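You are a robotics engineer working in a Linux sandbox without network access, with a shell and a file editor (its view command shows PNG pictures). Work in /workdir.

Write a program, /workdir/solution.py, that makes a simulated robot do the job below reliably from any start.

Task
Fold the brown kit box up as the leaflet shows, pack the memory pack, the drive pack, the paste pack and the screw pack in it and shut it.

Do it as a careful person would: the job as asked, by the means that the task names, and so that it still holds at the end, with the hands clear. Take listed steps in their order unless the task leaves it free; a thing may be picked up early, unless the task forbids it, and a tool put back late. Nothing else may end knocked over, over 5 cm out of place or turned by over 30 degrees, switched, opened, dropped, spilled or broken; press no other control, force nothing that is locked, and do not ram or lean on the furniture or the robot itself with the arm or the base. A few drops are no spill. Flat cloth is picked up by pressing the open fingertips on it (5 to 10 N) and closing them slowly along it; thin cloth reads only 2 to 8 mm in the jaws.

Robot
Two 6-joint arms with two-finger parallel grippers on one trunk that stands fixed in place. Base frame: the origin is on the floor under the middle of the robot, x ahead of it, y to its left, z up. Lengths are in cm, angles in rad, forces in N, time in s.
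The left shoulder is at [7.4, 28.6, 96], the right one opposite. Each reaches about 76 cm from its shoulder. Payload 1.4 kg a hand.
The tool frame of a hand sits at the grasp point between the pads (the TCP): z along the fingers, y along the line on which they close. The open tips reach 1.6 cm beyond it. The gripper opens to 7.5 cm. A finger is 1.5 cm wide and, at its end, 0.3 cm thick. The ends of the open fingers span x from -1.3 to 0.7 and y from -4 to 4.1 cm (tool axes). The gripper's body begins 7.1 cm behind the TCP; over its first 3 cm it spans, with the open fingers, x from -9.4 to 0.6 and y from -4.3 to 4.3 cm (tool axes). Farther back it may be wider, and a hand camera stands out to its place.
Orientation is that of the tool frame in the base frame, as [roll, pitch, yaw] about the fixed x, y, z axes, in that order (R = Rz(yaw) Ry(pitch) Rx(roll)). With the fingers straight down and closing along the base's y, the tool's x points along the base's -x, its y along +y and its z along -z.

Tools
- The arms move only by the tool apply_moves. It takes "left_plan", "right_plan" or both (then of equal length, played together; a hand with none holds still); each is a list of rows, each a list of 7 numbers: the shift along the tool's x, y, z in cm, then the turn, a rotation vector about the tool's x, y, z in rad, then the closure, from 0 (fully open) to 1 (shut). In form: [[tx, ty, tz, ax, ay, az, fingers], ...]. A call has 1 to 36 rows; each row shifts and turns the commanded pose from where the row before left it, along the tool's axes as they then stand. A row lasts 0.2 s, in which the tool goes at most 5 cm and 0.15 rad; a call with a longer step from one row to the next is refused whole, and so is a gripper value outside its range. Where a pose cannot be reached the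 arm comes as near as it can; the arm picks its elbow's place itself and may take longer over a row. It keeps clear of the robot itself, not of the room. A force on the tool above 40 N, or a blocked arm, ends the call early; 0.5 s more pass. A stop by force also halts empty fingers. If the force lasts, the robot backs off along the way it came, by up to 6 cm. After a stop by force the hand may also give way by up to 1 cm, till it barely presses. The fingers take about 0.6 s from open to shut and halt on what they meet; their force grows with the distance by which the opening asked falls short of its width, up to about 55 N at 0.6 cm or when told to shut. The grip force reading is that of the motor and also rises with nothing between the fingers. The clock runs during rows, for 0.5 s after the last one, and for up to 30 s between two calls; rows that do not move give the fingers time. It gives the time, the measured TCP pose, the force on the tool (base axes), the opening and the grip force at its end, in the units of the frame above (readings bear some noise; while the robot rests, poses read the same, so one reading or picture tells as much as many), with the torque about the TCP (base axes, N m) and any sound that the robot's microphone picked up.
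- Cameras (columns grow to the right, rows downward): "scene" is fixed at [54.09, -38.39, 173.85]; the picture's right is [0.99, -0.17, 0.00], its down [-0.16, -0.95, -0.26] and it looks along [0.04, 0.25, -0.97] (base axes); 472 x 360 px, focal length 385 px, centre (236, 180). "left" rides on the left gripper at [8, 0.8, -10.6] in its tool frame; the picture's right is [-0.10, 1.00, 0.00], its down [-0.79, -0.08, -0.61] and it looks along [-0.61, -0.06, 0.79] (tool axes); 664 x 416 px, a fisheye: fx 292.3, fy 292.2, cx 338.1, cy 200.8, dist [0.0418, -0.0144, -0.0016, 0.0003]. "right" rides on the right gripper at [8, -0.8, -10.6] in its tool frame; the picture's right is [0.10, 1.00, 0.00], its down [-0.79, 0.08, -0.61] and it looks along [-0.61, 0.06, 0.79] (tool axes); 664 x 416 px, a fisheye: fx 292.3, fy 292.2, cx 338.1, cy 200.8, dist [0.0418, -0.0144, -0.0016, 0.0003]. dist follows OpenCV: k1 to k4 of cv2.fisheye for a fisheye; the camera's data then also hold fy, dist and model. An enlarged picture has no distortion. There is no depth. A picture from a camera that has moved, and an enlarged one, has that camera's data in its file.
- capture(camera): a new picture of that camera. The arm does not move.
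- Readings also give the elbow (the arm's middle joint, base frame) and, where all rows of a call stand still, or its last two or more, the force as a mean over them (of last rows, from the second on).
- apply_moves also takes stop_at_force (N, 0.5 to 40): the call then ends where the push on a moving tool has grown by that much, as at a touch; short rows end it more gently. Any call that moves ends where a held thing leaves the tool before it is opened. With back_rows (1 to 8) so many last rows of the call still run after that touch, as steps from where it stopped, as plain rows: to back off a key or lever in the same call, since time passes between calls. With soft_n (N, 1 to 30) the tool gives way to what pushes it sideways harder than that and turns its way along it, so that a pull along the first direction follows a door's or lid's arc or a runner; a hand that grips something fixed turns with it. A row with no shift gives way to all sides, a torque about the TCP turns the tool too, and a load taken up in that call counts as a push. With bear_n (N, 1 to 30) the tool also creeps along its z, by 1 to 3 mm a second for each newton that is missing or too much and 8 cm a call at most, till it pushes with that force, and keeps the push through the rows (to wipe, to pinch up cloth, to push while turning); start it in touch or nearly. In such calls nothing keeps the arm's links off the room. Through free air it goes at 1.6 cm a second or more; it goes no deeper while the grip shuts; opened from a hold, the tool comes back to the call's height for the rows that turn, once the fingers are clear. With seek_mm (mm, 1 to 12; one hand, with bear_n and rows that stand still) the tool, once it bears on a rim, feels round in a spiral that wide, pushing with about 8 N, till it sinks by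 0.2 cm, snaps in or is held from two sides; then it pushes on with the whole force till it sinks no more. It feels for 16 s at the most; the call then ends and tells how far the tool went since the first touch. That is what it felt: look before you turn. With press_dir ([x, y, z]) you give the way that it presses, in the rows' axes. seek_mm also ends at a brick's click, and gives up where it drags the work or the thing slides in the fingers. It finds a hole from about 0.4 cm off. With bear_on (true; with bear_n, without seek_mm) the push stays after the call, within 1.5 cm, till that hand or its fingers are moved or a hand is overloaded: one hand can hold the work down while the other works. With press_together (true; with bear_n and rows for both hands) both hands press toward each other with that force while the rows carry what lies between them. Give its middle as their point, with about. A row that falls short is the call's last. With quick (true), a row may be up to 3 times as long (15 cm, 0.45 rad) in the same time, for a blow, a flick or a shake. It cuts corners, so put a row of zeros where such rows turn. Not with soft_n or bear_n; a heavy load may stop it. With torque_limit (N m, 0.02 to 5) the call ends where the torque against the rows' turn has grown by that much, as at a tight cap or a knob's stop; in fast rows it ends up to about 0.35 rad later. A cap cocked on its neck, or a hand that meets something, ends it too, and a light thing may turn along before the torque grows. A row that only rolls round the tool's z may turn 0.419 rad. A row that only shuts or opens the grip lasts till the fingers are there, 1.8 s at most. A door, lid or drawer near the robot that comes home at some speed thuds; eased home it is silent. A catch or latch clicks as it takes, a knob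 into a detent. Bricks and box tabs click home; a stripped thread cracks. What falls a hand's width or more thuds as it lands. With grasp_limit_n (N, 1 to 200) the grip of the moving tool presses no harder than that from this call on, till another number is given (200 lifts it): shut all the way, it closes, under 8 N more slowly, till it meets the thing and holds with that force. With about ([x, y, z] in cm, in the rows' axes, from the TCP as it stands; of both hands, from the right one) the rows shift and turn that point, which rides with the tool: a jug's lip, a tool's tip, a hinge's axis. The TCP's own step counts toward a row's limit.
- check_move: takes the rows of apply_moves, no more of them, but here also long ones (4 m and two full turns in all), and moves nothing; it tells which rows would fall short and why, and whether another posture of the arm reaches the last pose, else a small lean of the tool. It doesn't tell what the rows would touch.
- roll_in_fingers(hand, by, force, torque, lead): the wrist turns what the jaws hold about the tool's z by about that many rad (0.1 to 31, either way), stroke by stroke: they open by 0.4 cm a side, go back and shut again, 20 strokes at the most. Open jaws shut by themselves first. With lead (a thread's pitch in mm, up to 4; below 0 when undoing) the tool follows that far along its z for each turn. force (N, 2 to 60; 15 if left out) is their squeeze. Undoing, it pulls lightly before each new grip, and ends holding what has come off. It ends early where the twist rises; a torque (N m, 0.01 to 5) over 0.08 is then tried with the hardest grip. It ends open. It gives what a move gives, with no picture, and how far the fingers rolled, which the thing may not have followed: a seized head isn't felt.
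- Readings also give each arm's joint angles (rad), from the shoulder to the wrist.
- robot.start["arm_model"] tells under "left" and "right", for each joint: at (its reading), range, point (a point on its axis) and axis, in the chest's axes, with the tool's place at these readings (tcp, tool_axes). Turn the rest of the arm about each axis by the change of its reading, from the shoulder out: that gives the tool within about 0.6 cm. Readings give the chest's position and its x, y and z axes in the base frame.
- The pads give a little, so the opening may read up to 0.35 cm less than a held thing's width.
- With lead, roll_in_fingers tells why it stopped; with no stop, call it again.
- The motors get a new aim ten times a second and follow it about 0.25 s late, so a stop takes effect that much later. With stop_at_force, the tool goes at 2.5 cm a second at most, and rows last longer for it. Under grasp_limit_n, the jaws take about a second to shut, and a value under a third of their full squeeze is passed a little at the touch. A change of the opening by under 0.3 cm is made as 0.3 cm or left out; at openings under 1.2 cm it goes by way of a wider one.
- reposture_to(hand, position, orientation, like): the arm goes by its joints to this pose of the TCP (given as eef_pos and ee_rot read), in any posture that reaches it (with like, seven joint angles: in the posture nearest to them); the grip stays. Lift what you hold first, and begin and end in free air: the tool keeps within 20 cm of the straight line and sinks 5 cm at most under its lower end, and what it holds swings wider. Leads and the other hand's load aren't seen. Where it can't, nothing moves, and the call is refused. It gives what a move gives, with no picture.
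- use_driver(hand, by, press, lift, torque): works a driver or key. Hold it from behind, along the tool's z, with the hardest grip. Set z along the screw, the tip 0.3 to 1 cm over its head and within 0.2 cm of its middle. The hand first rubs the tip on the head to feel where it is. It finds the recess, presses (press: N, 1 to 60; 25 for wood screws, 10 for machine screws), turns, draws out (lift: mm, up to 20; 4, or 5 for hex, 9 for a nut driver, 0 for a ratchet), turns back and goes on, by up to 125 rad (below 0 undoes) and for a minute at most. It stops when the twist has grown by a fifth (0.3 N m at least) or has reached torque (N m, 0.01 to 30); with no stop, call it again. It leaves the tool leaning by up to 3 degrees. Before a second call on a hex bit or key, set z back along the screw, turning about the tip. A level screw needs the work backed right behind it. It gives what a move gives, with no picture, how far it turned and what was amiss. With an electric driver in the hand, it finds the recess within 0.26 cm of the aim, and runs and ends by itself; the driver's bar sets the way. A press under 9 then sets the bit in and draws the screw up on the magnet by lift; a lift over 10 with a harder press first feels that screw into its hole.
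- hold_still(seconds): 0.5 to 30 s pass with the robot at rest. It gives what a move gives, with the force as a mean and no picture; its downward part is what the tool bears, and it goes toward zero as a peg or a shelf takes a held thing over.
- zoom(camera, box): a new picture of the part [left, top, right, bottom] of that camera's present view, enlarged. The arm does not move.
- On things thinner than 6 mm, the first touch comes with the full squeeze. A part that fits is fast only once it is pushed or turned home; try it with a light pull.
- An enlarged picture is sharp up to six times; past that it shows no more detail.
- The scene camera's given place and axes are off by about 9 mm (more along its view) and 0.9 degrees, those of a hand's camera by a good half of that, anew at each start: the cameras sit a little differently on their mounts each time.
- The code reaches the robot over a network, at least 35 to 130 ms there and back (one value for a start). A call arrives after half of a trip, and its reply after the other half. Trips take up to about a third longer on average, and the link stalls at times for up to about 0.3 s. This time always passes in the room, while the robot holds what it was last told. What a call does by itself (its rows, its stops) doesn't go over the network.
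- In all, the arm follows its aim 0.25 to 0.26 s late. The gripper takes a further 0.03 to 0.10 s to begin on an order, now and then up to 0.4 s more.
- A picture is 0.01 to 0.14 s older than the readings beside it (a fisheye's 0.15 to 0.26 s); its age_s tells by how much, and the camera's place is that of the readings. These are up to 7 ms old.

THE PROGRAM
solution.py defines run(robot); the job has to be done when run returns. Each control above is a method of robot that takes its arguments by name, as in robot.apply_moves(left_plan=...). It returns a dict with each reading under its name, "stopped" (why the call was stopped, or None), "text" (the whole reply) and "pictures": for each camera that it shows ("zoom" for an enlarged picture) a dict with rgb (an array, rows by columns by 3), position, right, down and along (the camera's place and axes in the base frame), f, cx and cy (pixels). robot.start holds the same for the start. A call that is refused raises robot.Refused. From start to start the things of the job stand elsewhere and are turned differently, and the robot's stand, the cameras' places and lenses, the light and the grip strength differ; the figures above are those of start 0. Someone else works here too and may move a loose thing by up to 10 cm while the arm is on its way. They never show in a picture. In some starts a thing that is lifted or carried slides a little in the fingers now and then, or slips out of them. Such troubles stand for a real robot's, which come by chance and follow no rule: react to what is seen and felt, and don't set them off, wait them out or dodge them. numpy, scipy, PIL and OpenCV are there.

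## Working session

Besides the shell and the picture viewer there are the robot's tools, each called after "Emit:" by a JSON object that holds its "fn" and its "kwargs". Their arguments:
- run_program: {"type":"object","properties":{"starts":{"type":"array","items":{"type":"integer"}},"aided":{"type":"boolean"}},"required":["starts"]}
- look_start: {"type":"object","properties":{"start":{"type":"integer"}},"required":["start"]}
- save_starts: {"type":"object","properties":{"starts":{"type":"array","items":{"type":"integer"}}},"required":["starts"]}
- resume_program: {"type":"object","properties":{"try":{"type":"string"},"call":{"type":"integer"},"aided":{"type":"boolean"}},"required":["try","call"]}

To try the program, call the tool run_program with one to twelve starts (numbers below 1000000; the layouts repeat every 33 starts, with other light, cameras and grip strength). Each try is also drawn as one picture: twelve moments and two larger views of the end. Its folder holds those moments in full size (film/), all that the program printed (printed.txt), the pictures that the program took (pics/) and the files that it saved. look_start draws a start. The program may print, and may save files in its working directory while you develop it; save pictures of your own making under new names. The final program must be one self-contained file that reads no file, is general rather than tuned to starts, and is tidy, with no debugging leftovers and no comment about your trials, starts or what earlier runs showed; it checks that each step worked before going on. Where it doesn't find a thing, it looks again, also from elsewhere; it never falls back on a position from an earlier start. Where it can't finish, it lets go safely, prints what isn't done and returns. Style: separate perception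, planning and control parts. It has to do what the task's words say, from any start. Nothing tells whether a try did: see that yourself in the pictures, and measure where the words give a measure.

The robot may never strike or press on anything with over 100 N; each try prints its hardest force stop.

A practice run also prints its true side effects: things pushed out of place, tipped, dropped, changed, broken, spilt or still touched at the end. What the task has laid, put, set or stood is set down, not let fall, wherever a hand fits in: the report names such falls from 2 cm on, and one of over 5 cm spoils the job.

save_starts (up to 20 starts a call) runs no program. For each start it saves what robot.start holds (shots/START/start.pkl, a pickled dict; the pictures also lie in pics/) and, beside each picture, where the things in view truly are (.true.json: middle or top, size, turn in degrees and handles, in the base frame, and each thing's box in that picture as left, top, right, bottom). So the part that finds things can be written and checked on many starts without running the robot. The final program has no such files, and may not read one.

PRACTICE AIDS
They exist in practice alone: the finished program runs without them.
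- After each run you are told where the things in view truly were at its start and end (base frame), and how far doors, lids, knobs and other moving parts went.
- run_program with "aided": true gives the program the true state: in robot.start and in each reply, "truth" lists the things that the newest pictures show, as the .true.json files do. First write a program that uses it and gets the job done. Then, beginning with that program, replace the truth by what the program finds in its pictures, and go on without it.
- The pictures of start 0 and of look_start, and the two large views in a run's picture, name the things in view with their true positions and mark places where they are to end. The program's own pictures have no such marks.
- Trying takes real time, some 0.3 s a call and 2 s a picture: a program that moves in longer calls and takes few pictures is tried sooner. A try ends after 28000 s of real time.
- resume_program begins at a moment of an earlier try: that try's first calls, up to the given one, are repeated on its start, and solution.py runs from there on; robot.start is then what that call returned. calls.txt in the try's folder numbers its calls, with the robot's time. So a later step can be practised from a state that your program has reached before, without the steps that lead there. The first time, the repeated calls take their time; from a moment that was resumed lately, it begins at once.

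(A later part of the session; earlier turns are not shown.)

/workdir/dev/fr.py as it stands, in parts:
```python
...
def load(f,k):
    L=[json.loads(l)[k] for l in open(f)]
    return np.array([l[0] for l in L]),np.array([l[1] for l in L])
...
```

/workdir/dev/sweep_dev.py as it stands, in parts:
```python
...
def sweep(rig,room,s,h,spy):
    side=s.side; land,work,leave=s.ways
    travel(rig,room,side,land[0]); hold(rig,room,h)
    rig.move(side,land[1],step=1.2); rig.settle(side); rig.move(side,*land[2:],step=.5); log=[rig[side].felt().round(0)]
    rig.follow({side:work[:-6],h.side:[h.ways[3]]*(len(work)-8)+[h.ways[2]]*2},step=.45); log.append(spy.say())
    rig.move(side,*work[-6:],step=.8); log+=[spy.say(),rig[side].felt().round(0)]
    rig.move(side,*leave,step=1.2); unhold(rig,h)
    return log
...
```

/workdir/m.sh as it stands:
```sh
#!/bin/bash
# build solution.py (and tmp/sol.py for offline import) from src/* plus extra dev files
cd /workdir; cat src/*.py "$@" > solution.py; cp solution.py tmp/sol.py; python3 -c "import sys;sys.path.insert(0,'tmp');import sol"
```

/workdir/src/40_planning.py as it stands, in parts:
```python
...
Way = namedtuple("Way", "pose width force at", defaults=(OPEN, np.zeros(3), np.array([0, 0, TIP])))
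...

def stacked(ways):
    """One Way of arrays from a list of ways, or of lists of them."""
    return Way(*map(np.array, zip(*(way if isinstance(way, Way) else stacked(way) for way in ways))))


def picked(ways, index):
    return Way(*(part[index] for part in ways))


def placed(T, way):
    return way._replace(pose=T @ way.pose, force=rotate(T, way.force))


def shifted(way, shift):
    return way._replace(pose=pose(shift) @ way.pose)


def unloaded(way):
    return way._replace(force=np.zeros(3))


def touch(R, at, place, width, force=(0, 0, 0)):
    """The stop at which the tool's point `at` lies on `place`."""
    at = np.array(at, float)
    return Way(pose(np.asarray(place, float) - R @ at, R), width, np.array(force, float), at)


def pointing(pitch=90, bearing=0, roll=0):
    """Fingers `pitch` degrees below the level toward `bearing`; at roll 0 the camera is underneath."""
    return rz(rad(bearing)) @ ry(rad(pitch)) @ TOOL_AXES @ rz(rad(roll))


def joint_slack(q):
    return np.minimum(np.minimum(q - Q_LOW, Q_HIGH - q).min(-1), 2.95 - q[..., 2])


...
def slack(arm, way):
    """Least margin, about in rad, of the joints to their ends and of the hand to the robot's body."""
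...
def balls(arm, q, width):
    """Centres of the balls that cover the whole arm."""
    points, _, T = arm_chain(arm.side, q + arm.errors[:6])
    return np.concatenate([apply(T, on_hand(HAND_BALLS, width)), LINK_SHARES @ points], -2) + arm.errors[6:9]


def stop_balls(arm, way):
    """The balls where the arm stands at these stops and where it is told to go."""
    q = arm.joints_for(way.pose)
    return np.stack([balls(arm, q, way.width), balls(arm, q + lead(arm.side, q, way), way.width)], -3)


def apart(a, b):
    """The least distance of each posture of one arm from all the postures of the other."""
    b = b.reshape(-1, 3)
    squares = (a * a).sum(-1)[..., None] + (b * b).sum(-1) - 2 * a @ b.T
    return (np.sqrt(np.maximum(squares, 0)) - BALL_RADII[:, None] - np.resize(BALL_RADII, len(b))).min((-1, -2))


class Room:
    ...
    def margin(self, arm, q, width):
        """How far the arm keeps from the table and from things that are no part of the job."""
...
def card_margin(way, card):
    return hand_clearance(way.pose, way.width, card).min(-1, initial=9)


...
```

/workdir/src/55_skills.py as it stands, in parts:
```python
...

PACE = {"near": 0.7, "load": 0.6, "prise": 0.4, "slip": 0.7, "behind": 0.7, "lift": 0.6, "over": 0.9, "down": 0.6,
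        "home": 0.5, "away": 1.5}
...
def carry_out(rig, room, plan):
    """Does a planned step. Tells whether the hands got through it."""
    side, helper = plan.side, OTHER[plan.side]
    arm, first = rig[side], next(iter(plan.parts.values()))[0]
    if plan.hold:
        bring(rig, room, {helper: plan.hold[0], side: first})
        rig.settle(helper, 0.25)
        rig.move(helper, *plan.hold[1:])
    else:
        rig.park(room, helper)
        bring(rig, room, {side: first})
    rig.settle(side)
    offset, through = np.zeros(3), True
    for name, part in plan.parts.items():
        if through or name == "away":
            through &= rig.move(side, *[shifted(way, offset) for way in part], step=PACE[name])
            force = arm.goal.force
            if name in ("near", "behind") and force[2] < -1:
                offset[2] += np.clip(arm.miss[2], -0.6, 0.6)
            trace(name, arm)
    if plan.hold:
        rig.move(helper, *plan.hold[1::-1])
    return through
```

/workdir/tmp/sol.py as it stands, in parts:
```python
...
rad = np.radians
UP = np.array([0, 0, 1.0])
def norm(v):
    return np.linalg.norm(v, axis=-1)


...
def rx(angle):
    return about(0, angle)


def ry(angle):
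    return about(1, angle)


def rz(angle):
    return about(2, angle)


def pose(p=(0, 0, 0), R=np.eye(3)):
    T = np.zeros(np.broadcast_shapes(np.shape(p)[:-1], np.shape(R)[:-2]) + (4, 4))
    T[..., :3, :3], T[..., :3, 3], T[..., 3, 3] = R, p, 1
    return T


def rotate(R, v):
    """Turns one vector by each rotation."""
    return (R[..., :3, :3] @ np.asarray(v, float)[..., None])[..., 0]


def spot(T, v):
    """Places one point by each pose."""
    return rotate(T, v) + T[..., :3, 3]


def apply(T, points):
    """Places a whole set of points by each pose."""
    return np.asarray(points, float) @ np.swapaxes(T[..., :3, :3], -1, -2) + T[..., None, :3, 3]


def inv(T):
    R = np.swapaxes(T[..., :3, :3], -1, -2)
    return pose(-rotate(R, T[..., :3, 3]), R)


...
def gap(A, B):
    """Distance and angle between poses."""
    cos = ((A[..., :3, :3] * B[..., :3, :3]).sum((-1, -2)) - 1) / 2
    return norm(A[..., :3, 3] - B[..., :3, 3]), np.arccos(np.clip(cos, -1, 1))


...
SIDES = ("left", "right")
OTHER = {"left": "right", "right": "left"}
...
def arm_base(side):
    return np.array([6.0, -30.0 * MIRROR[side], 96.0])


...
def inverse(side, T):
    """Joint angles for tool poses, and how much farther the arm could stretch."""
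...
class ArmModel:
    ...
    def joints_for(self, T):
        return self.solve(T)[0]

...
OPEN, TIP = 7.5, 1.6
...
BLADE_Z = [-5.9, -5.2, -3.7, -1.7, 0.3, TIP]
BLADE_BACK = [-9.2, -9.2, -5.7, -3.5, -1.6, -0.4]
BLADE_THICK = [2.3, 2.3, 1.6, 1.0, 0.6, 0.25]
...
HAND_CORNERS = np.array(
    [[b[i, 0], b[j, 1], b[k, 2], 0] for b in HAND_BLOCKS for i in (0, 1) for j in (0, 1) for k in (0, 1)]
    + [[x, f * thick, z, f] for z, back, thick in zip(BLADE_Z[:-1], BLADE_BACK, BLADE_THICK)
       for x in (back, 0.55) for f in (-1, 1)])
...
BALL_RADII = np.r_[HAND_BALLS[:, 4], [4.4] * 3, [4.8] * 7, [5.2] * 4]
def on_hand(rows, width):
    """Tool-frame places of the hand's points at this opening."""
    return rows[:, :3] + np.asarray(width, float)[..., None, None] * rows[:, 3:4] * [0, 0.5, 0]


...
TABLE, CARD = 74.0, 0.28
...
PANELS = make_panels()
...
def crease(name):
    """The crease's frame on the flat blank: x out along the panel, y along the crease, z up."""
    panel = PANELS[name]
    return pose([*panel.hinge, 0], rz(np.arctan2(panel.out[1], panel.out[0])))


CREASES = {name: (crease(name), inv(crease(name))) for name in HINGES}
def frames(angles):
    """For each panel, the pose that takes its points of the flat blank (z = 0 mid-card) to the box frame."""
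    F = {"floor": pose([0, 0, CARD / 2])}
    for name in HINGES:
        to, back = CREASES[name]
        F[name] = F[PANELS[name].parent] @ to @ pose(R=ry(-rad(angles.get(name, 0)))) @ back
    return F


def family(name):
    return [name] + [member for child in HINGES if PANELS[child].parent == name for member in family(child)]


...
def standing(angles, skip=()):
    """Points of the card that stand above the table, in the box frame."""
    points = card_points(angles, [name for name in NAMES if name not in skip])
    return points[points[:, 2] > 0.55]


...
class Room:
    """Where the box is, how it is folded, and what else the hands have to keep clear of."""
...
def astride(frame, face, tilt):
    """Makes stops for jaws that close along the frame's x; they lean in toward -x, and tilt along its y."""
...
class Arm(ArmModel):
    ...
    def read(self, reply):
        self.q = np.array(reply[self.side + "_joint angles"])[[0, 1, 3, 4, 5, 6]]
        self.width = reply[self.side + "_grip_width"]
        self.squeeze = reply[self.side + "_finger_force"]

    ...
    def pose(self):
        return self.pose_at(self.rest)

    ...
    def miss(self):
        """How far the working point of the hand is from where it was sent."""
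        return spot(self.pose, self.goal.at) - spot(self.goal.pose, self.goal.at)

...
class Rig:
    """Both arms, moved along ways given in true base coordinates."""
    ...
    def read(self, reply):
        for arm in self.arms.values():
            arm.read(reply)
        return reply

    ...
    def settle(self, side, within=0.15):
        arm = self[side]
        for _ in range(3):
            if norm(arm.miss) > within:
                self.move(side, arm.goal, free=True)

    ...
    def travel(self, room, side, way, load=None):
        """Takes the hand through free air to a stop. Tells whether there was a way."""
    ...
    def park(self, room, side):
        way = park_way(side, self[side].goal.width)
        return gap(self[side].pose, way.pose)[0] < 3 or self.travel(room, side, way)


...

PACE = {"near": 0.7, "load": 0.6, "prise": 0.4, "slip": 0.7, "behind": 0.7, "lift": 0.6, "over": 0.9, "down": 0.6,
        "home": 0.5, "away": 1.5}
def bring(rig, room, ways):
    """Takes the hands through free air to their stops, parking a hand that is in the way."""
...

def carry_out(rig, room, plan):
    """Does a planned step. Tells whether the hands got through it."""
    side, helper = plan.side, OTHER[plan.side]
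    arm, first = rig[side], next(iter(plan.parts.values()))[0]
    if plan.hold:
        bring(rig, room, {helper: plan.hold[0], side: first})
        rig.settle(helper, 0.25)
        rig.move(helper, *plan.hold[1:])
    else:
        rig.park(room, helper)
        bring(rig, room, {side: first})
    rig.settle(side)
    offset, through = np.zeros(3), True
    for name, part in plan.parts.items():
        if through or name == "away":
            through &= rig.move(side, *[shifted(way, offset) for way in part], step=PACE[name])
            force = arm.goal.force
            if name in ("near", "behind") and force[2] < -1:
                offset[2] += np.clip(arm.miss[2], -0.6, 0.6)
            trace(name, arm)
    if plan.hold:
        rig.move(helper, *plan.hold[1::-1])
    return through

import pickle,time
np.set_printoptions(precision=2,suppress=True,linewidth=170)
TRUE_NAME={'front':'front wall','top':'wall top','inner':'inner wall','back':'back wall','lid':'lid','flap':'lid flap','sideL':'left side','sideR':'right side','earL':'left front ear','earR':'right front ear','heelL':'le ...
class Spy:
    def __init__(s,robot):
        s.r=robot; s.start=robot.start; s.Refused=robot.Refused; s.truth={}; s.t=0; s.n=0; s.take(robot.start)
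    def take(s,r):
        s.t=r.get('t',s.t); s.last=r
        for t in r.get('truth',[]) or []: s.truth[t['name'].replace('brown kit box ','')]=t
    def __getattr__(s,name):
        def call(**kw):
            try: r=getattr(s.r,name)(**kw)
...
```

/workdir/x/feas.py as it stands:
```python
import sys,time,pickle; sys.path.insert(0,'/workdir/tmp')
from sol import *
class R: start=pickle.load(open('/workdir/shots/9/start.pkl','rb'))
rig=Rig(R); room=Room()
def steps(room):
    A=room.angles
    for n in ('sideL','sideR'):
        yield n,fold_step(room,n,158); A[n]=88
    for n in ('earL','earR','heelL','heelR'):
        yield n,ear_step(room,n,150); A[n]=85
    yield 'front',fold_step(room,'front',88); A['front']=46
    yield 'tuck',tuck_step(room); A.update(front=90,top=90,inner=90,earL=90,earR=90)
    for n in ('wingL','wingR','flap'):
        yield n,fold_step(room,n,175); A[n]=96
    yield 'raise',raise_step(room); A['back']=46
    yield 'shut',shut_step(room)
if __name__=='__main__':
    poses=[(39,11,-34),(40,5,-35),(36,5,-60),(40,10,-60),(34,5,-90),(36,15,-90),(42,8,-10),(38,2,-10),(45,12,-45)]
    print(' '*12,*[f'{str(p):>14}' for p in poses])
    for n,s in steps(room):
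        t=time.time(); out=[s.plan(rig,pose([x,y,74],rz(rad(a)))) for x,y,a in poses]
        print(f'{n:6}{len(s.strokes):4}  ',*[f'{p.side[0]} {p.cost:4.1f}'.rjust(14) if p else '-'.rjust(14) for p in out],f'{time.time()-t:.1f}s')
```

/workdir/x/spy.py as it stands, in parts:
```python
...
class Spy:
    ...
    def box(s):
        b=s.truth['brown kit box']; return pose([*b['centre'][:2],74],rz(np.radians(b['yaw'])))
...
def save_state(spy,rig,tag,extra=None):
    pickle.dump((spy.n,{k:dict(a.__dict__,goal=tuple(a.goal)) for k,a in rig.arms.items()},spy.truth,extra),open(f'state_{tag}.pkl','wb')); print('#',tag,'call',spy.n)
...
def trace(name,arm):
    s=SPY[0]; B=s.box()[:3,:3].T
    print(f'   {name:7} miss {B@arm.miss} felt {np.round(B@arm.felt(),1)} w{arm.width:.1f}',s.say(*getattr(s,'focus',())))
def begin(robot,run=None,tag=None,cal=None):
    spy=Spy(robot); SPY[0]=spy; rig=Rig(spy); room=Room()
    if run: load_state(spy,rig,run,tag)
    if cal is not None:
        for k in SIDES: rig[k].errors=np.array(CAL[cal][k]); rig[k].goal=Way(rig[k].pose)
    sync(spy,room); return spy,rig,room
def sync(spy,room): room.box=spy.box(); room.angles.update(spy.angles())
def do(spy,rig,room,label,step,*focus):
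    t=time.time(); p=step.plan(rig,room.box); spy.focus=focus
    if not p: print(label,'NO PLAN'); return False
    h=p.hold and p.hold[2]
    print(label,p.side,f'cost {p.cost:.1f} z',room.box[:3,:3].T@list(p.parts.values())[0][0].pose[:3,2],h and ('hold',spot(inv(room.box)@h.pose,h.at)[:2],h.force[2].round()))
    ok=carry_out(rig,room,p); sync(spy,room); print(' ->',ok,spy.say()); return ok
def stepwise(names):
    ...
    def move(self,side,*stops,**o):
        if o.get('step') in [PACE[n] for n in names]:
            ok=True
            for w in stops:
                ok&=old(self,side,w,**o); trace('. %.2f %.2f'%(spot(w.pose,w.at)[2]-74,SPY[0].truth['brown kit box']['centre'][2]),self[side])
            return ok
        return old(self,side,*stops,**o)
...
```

```bash
cd /workdir
cp src/45_strokes.py dev/old_strokes.py; cp src/55_skills.py dev/old_skills.py
python3 - <<'E'
p='src/40_planning.py'; s=open(p).read()
a=s.index('def stacked'); b=s.index('def picked')
s=s[:a]+'''def stacked(ways):
    """One Way of arrays from a list of stops, which become its last index."""
    return Way(*(np.stack(part, np.ndim(ways[0].width)) for part in zip(*ways)))


'''+s[b:]
a=s.index('def touch'); b=s.index('def pointing')
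s=s[:a]+'''def touch(R, at, place, width, force=(0, 0, 0)):
    """The stop at which the tool's point `at` lies on `place`."""
    T = pose(np.asarray(place, float) - rotate(R, at), R)
    zero = np.zeros(T.shape[:-2] + (3,))
    return Way(T, zero[..., 0] + width, zero + force, zero + at)


'''+s[b:]
s=s.replace("return way._replace(force=np.zeros(3))","return way._replace(force=0 * way.force)")
open(p,'w').write(s)
E
cat > src/45_strokes.py <<'E'


# ======================================================================== planning: strokes on the box

Strokes = namedtuple("Strokes", "cost parts")
Strokes.__doc__ = "Many ways to do a step at once: their costs, and named lists of stops in the box frame."
Plan = namedtuple("Plan", "cost side parts hold")

CREASE_MOMENT = 0.85
REACH = {"side": 4.78, "wing": 3.89, "flap": 3.9, "front": 10.15, "back": 19.98, "lid": 15.19}
SPAN = {"side": 11.7, "wing": 10.0, "flap": 16.4, "front": 18.3, "back": 18.3, "lid": 17.5}
PLACES = {"side": (0, -2, 2, -4, 4), "wing": (0,), "flap": (0, -3, 3, -5, 5), "front": (0, -1.8, 1.8),
          "back": (0, -3, 3, -5, 5), "lid": (0, -3, 3, -5, 5)}
TURNS = np.array([(90, 0, roll) for roll in range(0, 360, 15)] + list(
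    itertools.product((80, 68, 56, 45, 35), range(0, 360, 30), range(0, 360, 30))))
FINGER_RINGS = np.array([[[x, s * np.interp(z, BLADE_Z, BLADE_THICK), z] for s in (-1, 1)
                          for x in (0.42, np.interp(z, BLADE_Z, BLADE_BACK))] for z in (TIP, 0.3, -1.0)])


def kind(name):
    return name.rstrip("LR")


def overfold(rest):
    """How far a crease has to be bent to spring back to this angle."""
    return float(np.interp(rest, [0, 7, 25, 46, 92, 99], [10, 25, 53, 83, 163, 180]))


def section(x, z):
    return np.stack(np.broadcast_arrays(x, 0.0, z), -1)


class Stick:
    """The shut fingers at many turns and places along a crease, seen along that crease."""

    def __init__(self, frame, places, turns=TURNS):
        turned = pointing(*turns.T)
        self.frames = np.repeat(frame @ pose(np.outer(places, [0, 1, 0])), len(turned), 0)
        self.R = np.tile(frame[:3, :3].T @ turned, (len(places), 1, 1))
        self.cost = np.repeat(0.05 * np.abs(places), len(turned))
        rings = np.einsum("cij,rkj->crki", self.R, FINGER_RINGS)
        self.tips = rings[:, 0]
        corner = rotate(self.R, self.foremost([-1, 0, -0.3]))
        rise = rings[:, 1:].reshape(len(corner), -1, 3) - corner[:, None]
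        self.ramp = np.arctan2(rise[..., 0], rise[..., 2]).min(1)
        self.heel = corner[:, 2] - self.tips[..., 2].min(1)

    def keep(self, chosen):
        for name, value in vars(self).items():
            setattr(self, name, value[chosen])
        return self

    def foremost(self, direction):
        return FINGER_RINGS[0][np.argmax(self.tips @ direction, 1)]

    def stop(self, place, force=(0, 0, 0), facing=(-1, 0, -0.3)):
        return placed(self.frames, touch(self.R, self.foremost(facing), place, 0, force))

    def against(self, reach, moment, angle, depth, grip=0.0, off=0.0):
        """Pushes on a flap at this angle, with the tip `depth` past its edge; grip is the least push along it."""
        a = rad(angle)
        out, ahead = section(np.cos(a), np.sin(a)), section(-np.sin(a), np.cos(a))
        on_edge = a + self.ramp < np.pi / 2
        slope = np.where(on_edge, np.pi / 2 - self.ramp, a)
        place = CARD / 2 * (UP - ahead) + reach * out - depth * section(np.cos(slope), np.sin(slope)) - off * ahead
        push = moment / np.where(on_edge, reach, reach - depth)
        along = np.maximum(grip, push / np.tan(np.clip(a + self.ramp + 0.4, 0.2, np.pi / 2)))
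        force = push[:, None] * ahead - along[:, None] * out
        return self.stop(place, force, ahead - 0.3 * out if angle > 90 else (-1, 0, -0.3))


def hinge_frame(angles, name):
    return frames(angles)[PANELS[name].parent] @ pose(-CARD / 2 * UP) @ crease(name)


def prise_strokes(name, angles, goal):
    """The fingers stand on the table, bear on a flat panel's edge and take it up by friction."""
    reach, moment = REACH[kind(name)], CREASE_MOMENT * SPAN[kind(name)]
    grip = 2 + 2 * moment / reach
    stick = Stick(hinge_frame(angles, name), PLACES[kind(name)])
    stick.keep((stick.heel < 0.02) & (stick.ramp > -0.3))
    top = stick.against(reach, 0, goal, 0)
    return Strokes(stick.cost - 2 * stick.ramp, {
        "near": [stick.stop([reach + 1, 0, 1.3]), stick.stop([reach + 0.9, 0, 0.3])],
        "touch": [stick.stop([reach + 0.9, 0, 0], [0, 0, -4])],
        "load": [stick.stop([reach - 0.3, 0, 0], [-grip, 0, -3]), stick.stop([reach, 0, 0], [-grip, 0, -1])],
        "prise": [stick.against(reach, moment, a, 0, grip) for a in np.linspace(3, goal, 4)],
        "away": [top, shifted(top, rotate(stick.frames, [1.5, 0, 0])),
                 stick.stop([reach + 1, 0, reach * np.sin(rad(goal)) + 1])]})


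HOLD_SPOTS = {"floor": list(itertools.product((-6, -4, -2, 0, 2, 4, 6), (-4, -2, 0, 2, 4))),
              "back": list(itertools.product((-6, -4, -2, 0, 2, 4, 6), (8.6,))),
              "lid": list(itertools.product((-6, -4, -2, 0, 2, 4, 6), (13, 15, 17, 19)))}
HOLD_TURNS = np.array([(90, 0, roll) for roll in range(-90, 91, 30)] + list(
    itertools.product((75, 62, 50), (0, -30, 30, -60, 60), (0, -50, 50, -90, 90))) + [(40, 0, -90), (40, 0, 90)])


def fingertip(R):
    """The corner of the shut fingers' end that comes down first."""
    return np.array([0.4, 0.25, TIP]) * np.where([True, True, False], -np.tanh(8 * R[..., 2, :]), 1)


class Step:
    """A step's strokes, with the places where the other hand could hold the blank down meanwhile."""

    def __init__(self, room, strokes, moving, swing, held="floor"):
        self.room, self.held = room, held
        self.names = [name for name, part in strokes.parts.items() for _ in part]
        ways = stacked([way for part in strokes.parts.values() for way in part])
        clear = apply(ways.pose, on_hand(HAND_CORNERS, ways.width))[..., 2].min((1, 2)) > 0.3
        self.ways, self.cost = picked(ways, clear), strokes.cost[clear]
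        self.still = standing(room.angles, skip=moving)
        self.card = np.vstack([standing({**room.angles, **change}) for change in [{}, *swing]])
        self.holds = np.array([[*at, CARD] for at in HOLD_SPOTS.get(held, [])])

    def presses(self, ways):
        """How hard each hold has to press to keep the blank from sliding, turning or tipping."""
        points, forces = spot(ways.pose, ways.at), ways.force
        twist = np.cross(points - self.holds[:, None], forces)[..., 2]
        need = (np.hypot(norm(forces[:, :2]), twist / 10) / 0.5 + np.maximum(forces[:, 2], 0)).max(1)
        outline = PANELS[self.held].outline
        for axis, sign in itertools.product((0, 1), (1, -1)):
            edge = (sign * outline[:, axis]).min()
            tipping = (forces[:, 2] * (sign * points[:, axis] - edge) - sign * forces[:, axis] * points[:, 2]).max()
            need = np.maximum(need, 1.5 * tipping / (sign * self.holds[:, axis] - edge))
        return np.maximum(need, 7)

    def plan(self, rig, box, tries=5):
        """The best way to do the step with the box at this pose, or None."""
        options = []
        for side in SIDES:
            q, stretch = inverse(side, box @ self.ways.pose[:, ::4])
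            rough = np.flatnonzero(np.minimum(joint_slack(q) + 0.05, stretch).min(1) > 0)
            if len(rough):
                least = slack(rig[side], placed(box, picked(self.ways, rough))).min(1)
                options += [(self.cost[i] + 6 * max(0, 0.25 - s), side, i) for i, s in zip(rough, least) if s > 0.07]
        for cost, side, i in sorted(options):
            arm, own = rig[side], placed(box, picked(self.ways, i))
            if (card_margin(picked(self.ways, i), self.still).min() < 0.25
                    or self.room.margin(arm, arm.joints_for(own.pose), own.width).min() < 0.6):
                continue
            hold = 0, None
            if self.held:
                hold = self.plan_hold(rig[OTHER[side]], box, stop_balls(arm, own), self.presses(picked(self.ways, i)))
            if hold:
                parts = {name: [] for name in self.names}
                for k, name in enumerate(self.names):
                    parts[name].append(picked(own, k))
                return Plan(cost + hold[0], side, parts, hold[1])
            tries -= 1
            if not tries:
                break
        return None

    def plan_hold(self, arm, box, rival, presses):
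        places = apply(box, self.holds)
        toward = places - arm_base(arm.side)
        R = (rz(np.arctan2(toward[:, 1], toward[:, 0]))[:, None] @ pointing(*HOLD_TURNS.T)).reshape(-1, 3, 3)
        which = np.repeat(np.arange(len(places)), len(HOLD_TURNS))
        ways = touch(R, fingertip(R), places[which], 0, -UP * presses[which, None])
        q, stretch = inverse(arm.side, ways.pose)
        cost = presses[which] / 10 + 1 + R[:, 2, 2] + 4 * np.maximum(0, 0.3 - joint_slack(q))
        order = [i for i in np.argsort(cost) if stretch[i] > 0.3 and joint_slack(q[i]) > 0.05 and presses[which[i]] < 22]
        card, rival = apply(box, self.card), rival.reshape(-1, len(BALL_RADII), 3)
        for batch in np.array_split(np.array(order, int), len(order) // 60 + 1):
            for coarse in (rival[::8], rival):
                if len(batch):
                    batch = batch[apart(balls(arm, q[batch] - arm.errors[:6], np.zeros(len(batch))), coarse) > 1]
            if len(batch):
                batch = batch[slack(arm, picked(ways, batch)) > 0.07]
            for i in batch:
                way = picked(ways, i)
                if (card_margin(way, card) > 0.8 and apart(stop_balls(arm, way), rival).min() > 1
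                        and self.room.margin(arm, arm.joints_for(way.pose), 0.0) > 1):
                    return cost[i], [shifted(unloaded(way), 2 * UP), unloaded(way), way]
        return None


def prise_step(room, name, goal):
    return Step(room, prise_strokes(name, room.angles, goal), family(name), [{name: goal}], PANELS[name].parent)
E
python3 - <<'E'
p='/workdir/src/55_skills.py'; s=open(p).read()
s=s.replace('''"near": 0.7, "load": 0.6, "prise": 0.4, "slip": 0.7, "behind": 0.7,''','''"near": 0.7, "touch": 0.5, "load": 0.6, "prise": 1.0,''')
s=s.replace('''            force = arm.goal.force
            if name in ("near", "behind") and force[2] < -1:''','''            if name == "touch":''')
open(p,'w').write(s)
E
cat > x/t1.py <<'E'
def run(robot):
    spy,rig,room=begin(robot,'032_start9','parked'); stepwise(['prise'])
    do(spy,rig,room,'back',prise_step(room,'back',40),'back','lid','flap')
    save_state(spy,rig,'back')
    do(spy,rig,room,'front',prise_step(room,'front',40),'front','top','inner')
    do(spy,rig,room,'sideL',prise_step(room,'sideL',40),'sideL')
E
./m.sh x/spy.py x/t1.py; cd x; python3 - <<'E'
from feas import *
for n in ('back','front','sideL','sideR'):
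    t=time.time(); s=prise_step(room,n,40); out=[s.plan(rig,pose([x,y,74],rz(rad(a)))) for x,y,a in [(39,11,-34),(40,5,-35),(36,5,-60),(34,5,-90),(42,8,-10),(38,2,-10),(45,12,-45)]]
    print(n,len(s.cost),[p and (p.side[0],round(p.cost,1)) for p in out],time.time()-t)
E
```

```text
back 200 [('l', np.float64(1.5)), ('l', np.float64(1.5)), ('l', np.float64(1.5)), None, ('l', np.float64(1.5)), ('l', np.float64(1.5)), ('l', np.float64(1.7))] 0.38906168937683105
front 120 [('l', np.float64(1.6)), None, ('l', np.float64(3.7)), None, ('l', np.float64(1.3)), ('r', np.float64(1.4)), ('l', np.float64(1.5))] 1.4238460063934326
sideL 200 [('l', np.float64(2.8)), ('r', np.float64(3.0)), ('l', np.float64(2.1)), ('l', np.float64(1.4)), ('r', np.float64(2.8)), None, ('r', np.float64(1.5))] 0.8355093002319336
sideR 200 [('r', np.float64(1.4)), ('r', np.float64(1.4)), ('r', np.float64(1.4)), None, ('r', np.float64(1.9)), ('r', np.float64(1.4)), ('r', np.float64(1.4))] 0.7405974864959717
```

Emit:
{"fn": "resume_program", "kwargs": {"try": "032_start9", "call": 14, "aided": true}}

```text
start 9: the program ran to its end; ended at 75 s after 32 calls; force stops 0; side effects: none; picture: runs/035_start9/film.png
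truly, at the start (base frame, cm): brown kit box middle [45.8, 12.2, 74.1], turned -29.0 degrees; memory pack middle [63.8, -6.5, 75.2], turned -46.0 degrees; brown kit box inside top [45.9, 12.3, 74.3], turned -29.0 degrees; drive pack middle [68.8, -1.6, 75.2], turned -46.0 degrees; paste pack middle [58.7, -11.3, 75.3], turned -46.0 degrees; screw pack middle [53.8, -15.9, 75.3], turned -46.0 degrees; brown kit box left front ear middle [31.5, 10.2, 74.1], turned to -0.0 degrees (shut 90.0, open 0.0); brown kit box left side middle [35.8, 17.8, 74.1], turned to 0.0 degrees (shut 90.0, open 0.0); brown kit box front wall middle [41.7, 4.7, 74.1], turned to -0.0 degrees (shut 90.0, open 0.0); brown kit box wall top middle [40.3, 2.3, 74.1], turned to -0.0 degrees (shut 90.0, open 0.0); brown kit box inner wall middle [39.0, -0.1, 74.1], turned to -0.0 degrees (shut 90.0, open 0.0); brown kit box left back ear middle [39.9, 25.2, 74.1], turned to 0.0 degrees (shut 90.0, open 0.0); brown kit box back wall middle [50.0, 19.7, 74.1], turned to -0.0 degrees (shut 90.0, open 0.0); brown kit box right front ear middle [51.7, -1.1, 74.1], turned to -0.0 degrees (shut 90.0, open 0.0); brown kit box left lid wing middle [45.0, 32.0, 74.1], turned to 0.0 degrees (shut 90.0, open 0.0); brown kit box right side middle [55.9, 6.5, 74.1], turned to 0.0 degrees (shut 90.0, open 0.0)
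truly, at the end (base frame, cm): brown kit box middle [39.4, 10.7, 74.2], turned -35.0 degrees; memory pack middle [63.8, -6.5, 75.2], turned -46.0 degrees; brown kit box inside top [39.5, 10.8, 74.3], turned -35.0 degrees; drive pack middle [68.8, -1.6, 75.2], turned -46.0 degrees; paste pack middle [58.7, -11.3, 75.3], turned -46.0 degrees; screw pack middle [53.8, -15.9, 75.3], turned -46.0 degrees; brown kit box right side middle [48.9, 4.1, 74.2], turned to 0.0 degrees (shut 90.0, open 0.0); brown kit box back wall middle [44.3, 17.7, 74.2], turned to 0.0 degrees (shut 90.0, open 0.0); brown kit box left side middle [29.9, 17.3, 74.2], turned to 1.1 degrees (shut 90.0, open 0.0); brown kit box right back ear middle [53.7, 11.1, 74.2], turned to 0.0 degrees (shut 90.0, open 0.0); brown kit box left back ear middle [34.7, 24.3, 74.2], turned to 0.0 degrees (shut 90.0, open 0.0); brown kit box front wall middle [34.5, 3.6, 74.2], turned to 0.0 degrees (shut 90.0, open 0.0); brown kit box right front ear middle [43.9, -3.1, 74.2], turned to 0.0 degrees (shut 90.0, open 0.0); brown kit box lid middle [48.9, 24.4, 74.2], turned to -0.0 degrees (shut 90.0, open 0.0); brown kit box right lid wing middle [57.6, 18.6, 74.2], turned to 0.0 degrees (shut 90.0, open 0.0); brown kit box left front ear middle [24.9, 10.1, 74.2], turned to 0.0 degrees (shut 90.0, open 0.0)
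truly, parts that move: brown kit box left front ear turns from 90 (shut) to 0 (open) degrees: -0 at the start, -0 to -0 on the way, 0 at the end; brown kit box left side turns from 90 (shut) to 0 (open) degrees: 0 at the start, 0 to 1.1 on the way, 1.1 at the end; brown kit box front wall turns from 90 (shut) to 0 (open) degrees: -0 at the start, -0 to -0 on the way, 0 at the end; brown kit box wall top turns from 90 (shut) to 0 (open) degrees: -0 at the start, -0 to -0 on the way, 0 at the end; brown kit box inner wall turns from 90 (shut) to 0 (open) degrees: -0 at the start, -0 to -0 on the way, 0 at the end; brown kit box left back ear turns from 90 (shut) to 0 (open) degrees: 0 at the start, 0 to 0 on the way, 0 at the end; brown kit box back wall turns from 90 (shut) to 0 (open) degrees: -0 at the start, -0 to 1.1 on the way, 0 at the end; brown kit box right front ear turns from 90 (shut) to 0 (open) degrees: -0 at the start, -0 to -0 on the way, 0 at the end
back left cost 1.5 z [ 0.37  0.   -0.93] ('hold', array([ 4., -2.]), np.float64(-15.0))
   near    miss [-0.07  0.08  0.15] felt [ 0.1 -0.3 -0.3] w0.0 [39.0,11.0,-34] 
   touch   miss [-0.36 -0.08 -0.24] felt [ 0.3 -0.1 -3.6] w0.0 [39.0,11.0,-34] 
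   load    miss [-0.29  0.1   0.01] felt [ 0.9 -3.7 -1.6] w0.0 [39.0,11.0,-34] 
   . 0.80 74.10 miss [-0.16  0.07 -0.06] felt [ 0.6 -3.6  0.5] w0.0 [39.0,11.0,-34] 
   . 5.05 74.10 miss [-0.75 -2.86 -0.6 ] felt [0.2 0.1 0.2] w0.0 [39.0,11.0,-34] 
   . 9.05 74.10 miss [-0.74 -2.67 -0.78] felt [-0.3  0.   0.3] w0.0 [39.0,11.0,-34] 
   . 12.63 74.10 miss [-0.82 -2.34 -0.88] felt [-0.3  0.   0.5] w0.0 [39.0,11.0,-34] 
   prise   miss [-0.82 -2.34 -0.88] felt [-0.3  0.   0.5] w0.0 [39.0,11.0,-34] 
   away    miss [-0.11 -0.04 -0.28] felt [-0.2 -0.1  0.9] w0.0 [39.0,11.0,-34] 
 -> True [39.0,11.0,-34] 
# back call 30
front NO PLAN
sideL left cost 2.8 z [ 0.  0. -1.] ('hold', array([6., 4.]), np.float64(-20.0))
   near    miss [-0.24 -0.06 -0.12] felt [-0.   0.1  0.9] w0.0 [39.0,11.0,-34] 
   touch   miss [-0.31  0.02 -0.08] felt [ 0.3 -0.1 -3.4] w0.0 [39.0,11.0,-34] 
   load    miss [0.56 0.09 0.25] felt [ 5.9  0.1 -2.4] w0.0 [39.2,10.9,-35] 
   . 0.17 74.10 miss [5.88 1.91 2.31] felt [ 5.3 -0.7 -4.6] w0.0 [39.4,10.7,-35] 
   . 1.18 74.10 miss [5.75 1.58 2.04] felt [ 0.9  0.1 -2.9] w0.0 [39.4,10.7,-35] 
   . 2.15 74.10 miss [5.21 1.34 1.69] felt [ 0.1  0.3 -1. ] w0.0 [39.4,10.7,-35] 
   . 3.02 74.10 miss [4.74 1.31 1.4 ] felt [ 0.1  0.2 -1.4] w0.0 [39.4,10.7,-35] 
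   prise   miss [4.74 1.31 1.4 ] felt [ 0.1  0.2 -1.4] w0.0 [39.4,10.7,-35] 
   away    miss [ 0.09 -0.07  0.25] felt [ 0.3 -0.3 -3.3] w0.0 [39.4,10.7,-35] 
 -> True [39.4,10.7,-35]
```

```bash
cd /workdir; python3 - <<'E'
p='src/45_strokes.py'; s=open(p).read()
a=s.index('def prise_strokes'); b=s.index('HOLD_SPOTS = ')
s=s[:a]+'''def astride(frame, places):
    """Makes stops for jaws that close across a crease; they lean in toward it, and tilt along it."""
    along, face, tilt = np.array(list(itertools.product(places, (1, -1), rad([0, -10, 10, -20, 20, -30, 30])))).T
    upright = rx(tilt) @ rz(face * np.pi / 2) @ rx(np.pi)
    moved = frame @ pose(np.outer(along, [0, 1, 0]))

    def stop(x, z, lean=0.0, push=(0, 0), width=OPEN, finger=1, out=0.0):
        at = np.c_[-0.4 * np.sign(upright[:, 2, 0].round(3)), finger * face * (width / 2 + out), TIP + 0 * face]
        return placed(moved, touch(ry(-rad(lean)) @ upright, at, [x, 0, z], width, section(*push)))

    return 0.05 * np.abs(along) + (tilt / 0.4) ** 2, stop


def prise_strokes(name, angles, goal):
    """A finger stands on the table, bears with its pad on a flat panel's edge and takes it up by friction."""
    reach = REACH[kind(name)]
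    lift = CREASE_MOMENT * SPAN[kind(name)] / reach
    grip = 2.2 + 2 * lift
    cost, stop = astride(hinge_frame(angles, name), PLACES[kind(name)])

    def arc(angle, force=1.0, out=0.0):
        c, s = np.cos(rad(angle)), np.sin(rad(angle))
        return stop(reach * c + out, reach * s, max(-4.5, angle - 14), force * np.array([-grip * c - lift * s, lift * c - grip * s]))

    return Strokes(cost, {
        "near": [stop(reach + 1, 1.3, -4.5), stop(reach + 0.9, 0.3, -4.5)],
        "touch": [stop(reach + 0.9, 0, -4.5, (0, -4))],
        "load": [stop(reach - 0.3, 0, -4.5, (-grip - 1.5, -3)), stop(reach, 0, -4.5, (-grip, 0))],
        "prise": [arc(a) for a in (4, *np.linspace(10, goal, 4))],
        "away": [arc(goal, 0), stop(reach + 1, reach * np.sin(rad(goal)))]})


'''+s[b:]
open(p,'w').write(s)
E
./m.sh x/spy.py x/t1.py; cd x; python3 - <<'E'
from feas import *
for n in ('back','front'):
    t=time.time(); s=prise_step(room,n,40); out=[s.plan(rig,pose([x,y,74],rz(rad(a)))) for x,y,a in [(39,11,-34),(40,5,-35),(36,5,-60),(34,5,-90),(42,8,-10),(38,2,-10),(45,12,-45)]]
    print(n,len(s.cost),[p and (p.side[0],float(round(p.cost,1))) for p in out],time.time()-t)
    p=s.plan(rig,pose([39,11,74],rz(rad(-34))))
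    if p: w=p.parts['touch'][0]; B=pose([39,11,74],rz(rad(-34))); print(apply(inv(B)@w.pose,[[0,3.75,TIP],[0,-3.75,TIP],w.at]))
E
```

```text
back 70 [('l', 1.8), ('l', 1.9), ('l', 2.5), ('l', 4.4), ('l', 1.5), ('l', 1.5), ('l', 3.2)] 0.4236268997192383
[[ 0.39 27.05  0.07]
 [ 0.39 19.57  0.66]
 [ 0.   27.04  0.  ]]
front 42 [None, None, ('r', 1.8), None, None, ('r', 1.8), None] 1.4743764400482178
```

```bash
cd /workdir; python3 - <<'E'
p='src/20_models.py'; s=open(p).read()
s=s.replace('''    """For each panel, the pose that takes its points of the flat blank (z = 0 mid-card) to the box frame."""
    F = {"floor": pose([0, 0, CARD / 2])}
''','''    """For each panel, the pose that takes its points of the flat blank (z = 0 mid-card) to the box frame.

    The angle of the "floor" is how far it is tipped up about the back wall's crease.
    """
    to, back = CREASES["back"]
    F = {"floor": pose([0, 0, CARD / 2]) @ to @ pose(R=ry(rad(angles.get("floor", 0)))) @ back}
''')
open(p,'w').write(s)

p='src/45_strokes.py'; s=open(p).read()
s=s.replace('''        self.heel = corner[:, 2] - self.tips[..., 2].min(1)
''','')
s=s.replace("self.cost = np.repeat(0.05 * np.abs(places), len(turned))","self.cost = (0.05 * np.abs(places)[:, None] + 1 + turned[:, 2, 2]).ravel()")
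a=s.index('HOLD_SPOTS = ')
s=s[:a]+'''def sweep_strokes(name, angles, goal, places=None, scoop=False):
    """The shut fingers get behind a panel's raised edge and sweep it round its crease.

    To scoop, they wait like a ramp under the panel, which the other hand then presses down on them.
    """
    reach, moment = REACH[kind(name)], CREASE_MOMENT * SPAN[kind(name)]
    start = 30 if scoop else angles[name]
    stick = Stick(hinge_frame(angles, name), places or PLACES[kind(name)])
    stick.keep(stick.ramp > (0.5 if scoop else -0.15 - rad(start) / 2))
    edge = spot(stick.frames, [reach * np.cos(rad(start)), 0, reach * np.sin(rad(start))])[:, 2]
    depth = np.clip(edge - 0.4, 0.3, 1.4)[:, None]

    def back(way, by, up=0.0):
        return shifted(unloaded(way), rotate(stick.frames, [by, 0, 0]) + up * UP)

    first = stick.against(reach, moment, start, depth)
    arc = [stick.against(reach, moment, a, depth) for a in np.linspace(start, goal, int((goal - start) / 15) + 2)]
    if scoop:
        parts = {"under": [back(first, 4, 1), back(first, 0)], "over": arc}
    else:
        parts = {"near": [back(first, 1.1, 3), back(first, 1.1)], "over": arc}
    if goal > 120:
        parts["away"] = [back(arc[-1], 0.5, reach)]
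    else:
        parts["away"] = [back(arc[-1], 0.8 * reach), back(arc[-1], 0.8 * reach + 1, 3)]
    return Strokes(stick.cost + 0.15 * norm(first.force), parts)


'''+s[a:]
s=s.replace("push = moment / np.where(on_edge, reach, reach - depth)","push = moment / np.where(on_edge, reach, reach - depth[:, 0])")
s=s.replace("def against(self, reach, moment, angle, depth, grip=0.0, off=0.0):","def against(self, reach, moment, angle, depth):")
s=s.replace("; grip is the least push along it.",".")
s=s.replace(" - off * ahead\n","\n")
s=s.replace("along = np.maximum(grip, push / np.tan(np.clip(a + self.ramp + 0.4, 0.2, np.pi / 2)))","along = push / np.tan(np.clip(a + self.ramp + 0.4, 0.2, np.pi / 2))")
a=s.index('    def __init__(self, room, strokes, moving'); b=s.index('    def presses')
s=s[:a]+'''    def __init__(self, room, strokes, moving, swing, held, pressed=None):
        self.room, self.held = room, held
        self.pressed = pressed or room.angles
        self.names = [name for name, part in strokes.parts.items() for _ in part]
        ways = stacked([way for part in strokes.parts.values() for way in part])
        clear = apply(ways.pose, on_hand(HAND_CORNERS, ways.width))[..., 2].min((1, 2)) > 0.3
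        self.ways, self.cost = picked(ways, clear), strokes.cost[clear]
        self.still = standing(self.pressed, skip=moving)
        self.card = np.vstack([standing({**self.pressed, **change}) for change in [{}, *swing]])
        self.holds = np.array([[*at, CARD] for at in HOLD_SPOTS.get(held, [])])

'''+s[b:]
s=s.replace('''        for axis, sign in itertools.product((0, 1), (1, -1)):
''','''        for axis, sign in itertools.product((0,) if self.held == "back" else (0, 1), (1, -1)):
''')
s=s.replace("return Plan(cost + hold[0], side, parts, hold[1])","return Plan(cost + hold[0], side, parts, hold[1], self.pressed)")
s=s.replace('"cost side parts hold")','"cost side parts hold pressed")')
s=s.replace("                    return cost[i], [shifted(unloaded(way), 2 * UP), unloaded(way), way]",
"""                    level = self.holds[which[i]]
                    raised = rotate(box, spot(frames(self.room.angles)[self.held], level - CARD / 2 * UP) - level)
                    return cost[i], [shifted(unloaded(way), raised + 2 * UP), shifted(unloaded(way), raised), unloaded(way), way]""")
s+='''

def sweep_step(room, name, goal):
    swing = [{name: a} for a in np.linspace(room.angles[name], goal, 4)]
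    parent = PANELS[name].parent
    pressed = {**room.angles, "back": 0, "lid": 0} if parent == "lid" else room.angles
    strokes = sweep_strokes(name, pressed, goal, scoop=parent == "lid" and pressed[name] < 20)
    return Step(room, strokes, family(name), swing, parent, pressed)


def tipped_step(room, name, goal):
    """Pressing the raised back wall flat tips the floor up, so that the fingers get under a side's edge."""
    pressed = {**room.angles, "floor": room.angles["back"] - 2, "back": room.angles["back"] - 2}
    strokes = sweep_strokes(name, pressed, goal, places=[along * (1 if name == "sideR" else -1) for along in (0, 1.5, 3)])
    return Step(room, strokes, family(name), [{name: a} for a in (45, goal)], "back", pressed)
'''
open(p,'w').write(s)

p='src/55_skills.py'; s=open(p).read()
a=s.index('def carry_out')
s=s[:a]+'''def carry_out(rig, room, plan):
    """Does a planned step. Tells whether the hands got through it."""
    side, helper = plan.side, OTHER[plan.side]
    arm, first = rig[side], next(iter(plan.parts.values()))[0]
    angles, scoops = room.angles, "under" in plan.parts
    if not plan.hold:
        rig.park(room, helper)
        bring(rig, room, {side: first})
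    elif plan.pressed.get("floor"):
        rig.park(room, side)
        bring(rig, room, {helper: plan.hold[0]})
    else:
        bring(rig, room, {helper: plan.hold[0], side: first})
    if plan.hold and not scoops:
        rig.settle(helper, 0.25)
        rig.move(helper, *plan.hold[1:])
        room.angles = plan.pressed
        trace("hold", rig[helper])
    through = gap(arm.goal.pose, first.pose)[0] < 0.1 or rig.travel(room, side, first)
    room.angles = angles
    if through:
        rig.settle(side)
        offset = np.zeros(3)
        for name, part in plan.parts.items():
            if through or name == "away":
                through &= rig.move(side, *[shifted(way, offset) for way in part], step=PACE[name])
                if name == "touch":
                    offset[2] += np.clip(arm.miss[2], -0.6, 0.6)
                if name == "under":
                    rig.move(helper, *plan.hold[1:], step=0.7)
                trace(name, arm)
    if plan.hold:
        rig.move(helper, *plan.hold[-2::-1])
    return through
'''
s=s.replace('"lift": 0.6,','"under": 1.1,')
open(p,'w').write(s)
p='x/spy.py'; s=open(p).read()
s=s.replace("def sync(spy,room): room.box=spy.box(); room.angles.update(spy.angles())","def sync(spy,room): room.box=spy.box(); room.angles=spy.angles()")
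s=s.replace("h=p.hold and p.hold[2]","h=p.hold and p.hold[-1]")
open(p,'w').write(s)
E
cat > x/t1.py <<'E'
def run(robot):
    spy,rig,room=begin(robot,'032_start9','parked'); stepwise(['prise'])
    do(spy,rig,room,'back',prise_step(room,'back',35),'back','lid','flap')
    save_state(spy,rig,'back')
    if room.angles['back']<4: return
    do(spy,rig,room,'back2',sweep_step(room,'back',55),'back','lid','flap')
    save_state(spy,rig,'back2')
    do(spy,rig,room,'sideL',tipped_step(room,'sideL',88),'sideL','back')
    do(spy,rig,room,'sideR',tipped_step(room,'sideR',88),'sideR','back')
    save_state(spy,rig,'sides')
E
./m.sh x/spy.py x/t1.py; cat > x/feas.py <<'E'
import sys,time,pickle; sys.path.insert(0,'/workdir/tmp')
from sol import *
class R: start=pickle.load(open('/workdir/shots/9/start.pkl','rb'))
rig=Rig(R); room=Room()
def steps(room):
    A=room.angles
    yield 'back',prise_step(room,'back',35); A['back']=12
    yield 'back2',sweep_step(room,'back',55); A['back']=24
    for n in ('sideL','sideR'):
        yield n,tipped_step(room,n,88); A[n]=46
    for n in ('sideL','sideR'):
        yield n+'2',sweep_step(room,n,158); A[n]=88
    for n in ('earL','earR','heelL','heelR'): A[n]=85
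    yield 'front',prise_step(room,'front',30); A['front']=9
    yield 'front2',sweep_step(room,'front',88); A['front']=46
    A.update(front=90,top=90,inner=90,earL=90,earR=90)
    for n in ('wingL','wingR','flap'):
        yield n,sweep_step(room,n,88); A[n]=46
        yield n+'2',sweep_step(room,n,175); A[n]=96
if __name__=='__main__':
    poses=[(39,11,-34),(40,5,-35),(36,5,-60),(40,10,-60),(30,5,-90),(36,15,-90),(42,8,-10),(38,2,-10),(45,12,-45)]
    print(' '*12,*[f'{str(p):>14}' for p in poses])
    for n,s in steps(room):
        t=time.time(); out=[s.plan(rig,pose([x,y,74],rz(rad(a)))) for x,y,a in poses]
        print(f'{n:6}{len(s.cost):5} ',*[f'{p.side[0]} {p.cost:4.1f}'.rjust(14) if p else '-'.rjust(14) for p in out],f'{time.time()-t:.1f}s')
E
cd x; python3 feas.py
```

```text
              (39, 11, -34)   (40, 5, -35)   (36, 5, -60)  (40, 10, -60)   (30, 5, -90)  (36, 15, -90)   (42, 8, -10)   (38, 2, -10)  (45, 12, -45)
back     70          l  1.7         l  1.9         l  2.4         l  3.1         l  2.4              -         l  1.5         l  1.5         l  3.1 0.5s
back2  1305          l  1.2         l  1.2              -              -              -              -         l  0.9         l  0.9              - 0.4s
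sideL   498          l  2.2         l  2.0         l  1.4         l  1.4         l  1.3         l  1.4         l  3.6         r  4.2         l  1.6 0.6s
sideR   498          r  1.6         r  1.4         r  1.3         r  1.3         r  1.3         r  1.3              -         r  2.5         r  1.6 0.4s
sideL2 1840          l  1.1         r  1.3         l  1.1         l  1.1         l  1.1         l  1.1         l  1.1         r  1.2         l  1.1 2.3s
sideR2 1840          r  1.1         r  1.1         r  1.1         r  1.1         r  1.1         l  1.3         r  1.5         r  1.2         r  1.2 1.4s
front    42          r  1.7         r  1.6         r  1.8              -              -              -         r  1.9         r  1.5              - 1.3s
front2  609               -         r  1.1         r  2.7              -              -              -         r  1.1         r  1.1              - 2.3s
wingL     9          l  1.7         l  1.5         l  1.5         l  1.6         l  1.3         l  1.7              -              -              - 0.4s
wingL2  339          l  1.4         l  1.2         l  1.2         l  1.3         l  1.1         l  1.2         l  1.4         l  1.2              - 1.0s
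wingR     9               -              -              -              -         r  1.4         r  1.5              -              -              - 0.1s
wingR2  339          l  1.7         r  2.0         r  1.2         r  1.5         r  1.1         r  1.3         l  1.4         l  1.2              - 0.5s
flap     45               -              -              -              -              -              -         l  2.3         l  2.0              - 0.1s
flap2  1695               -         l  1.9         l  2.2         l  2.1         l  2.1         l  3.1         l  2.8         l  1.9              - 2.5s
```

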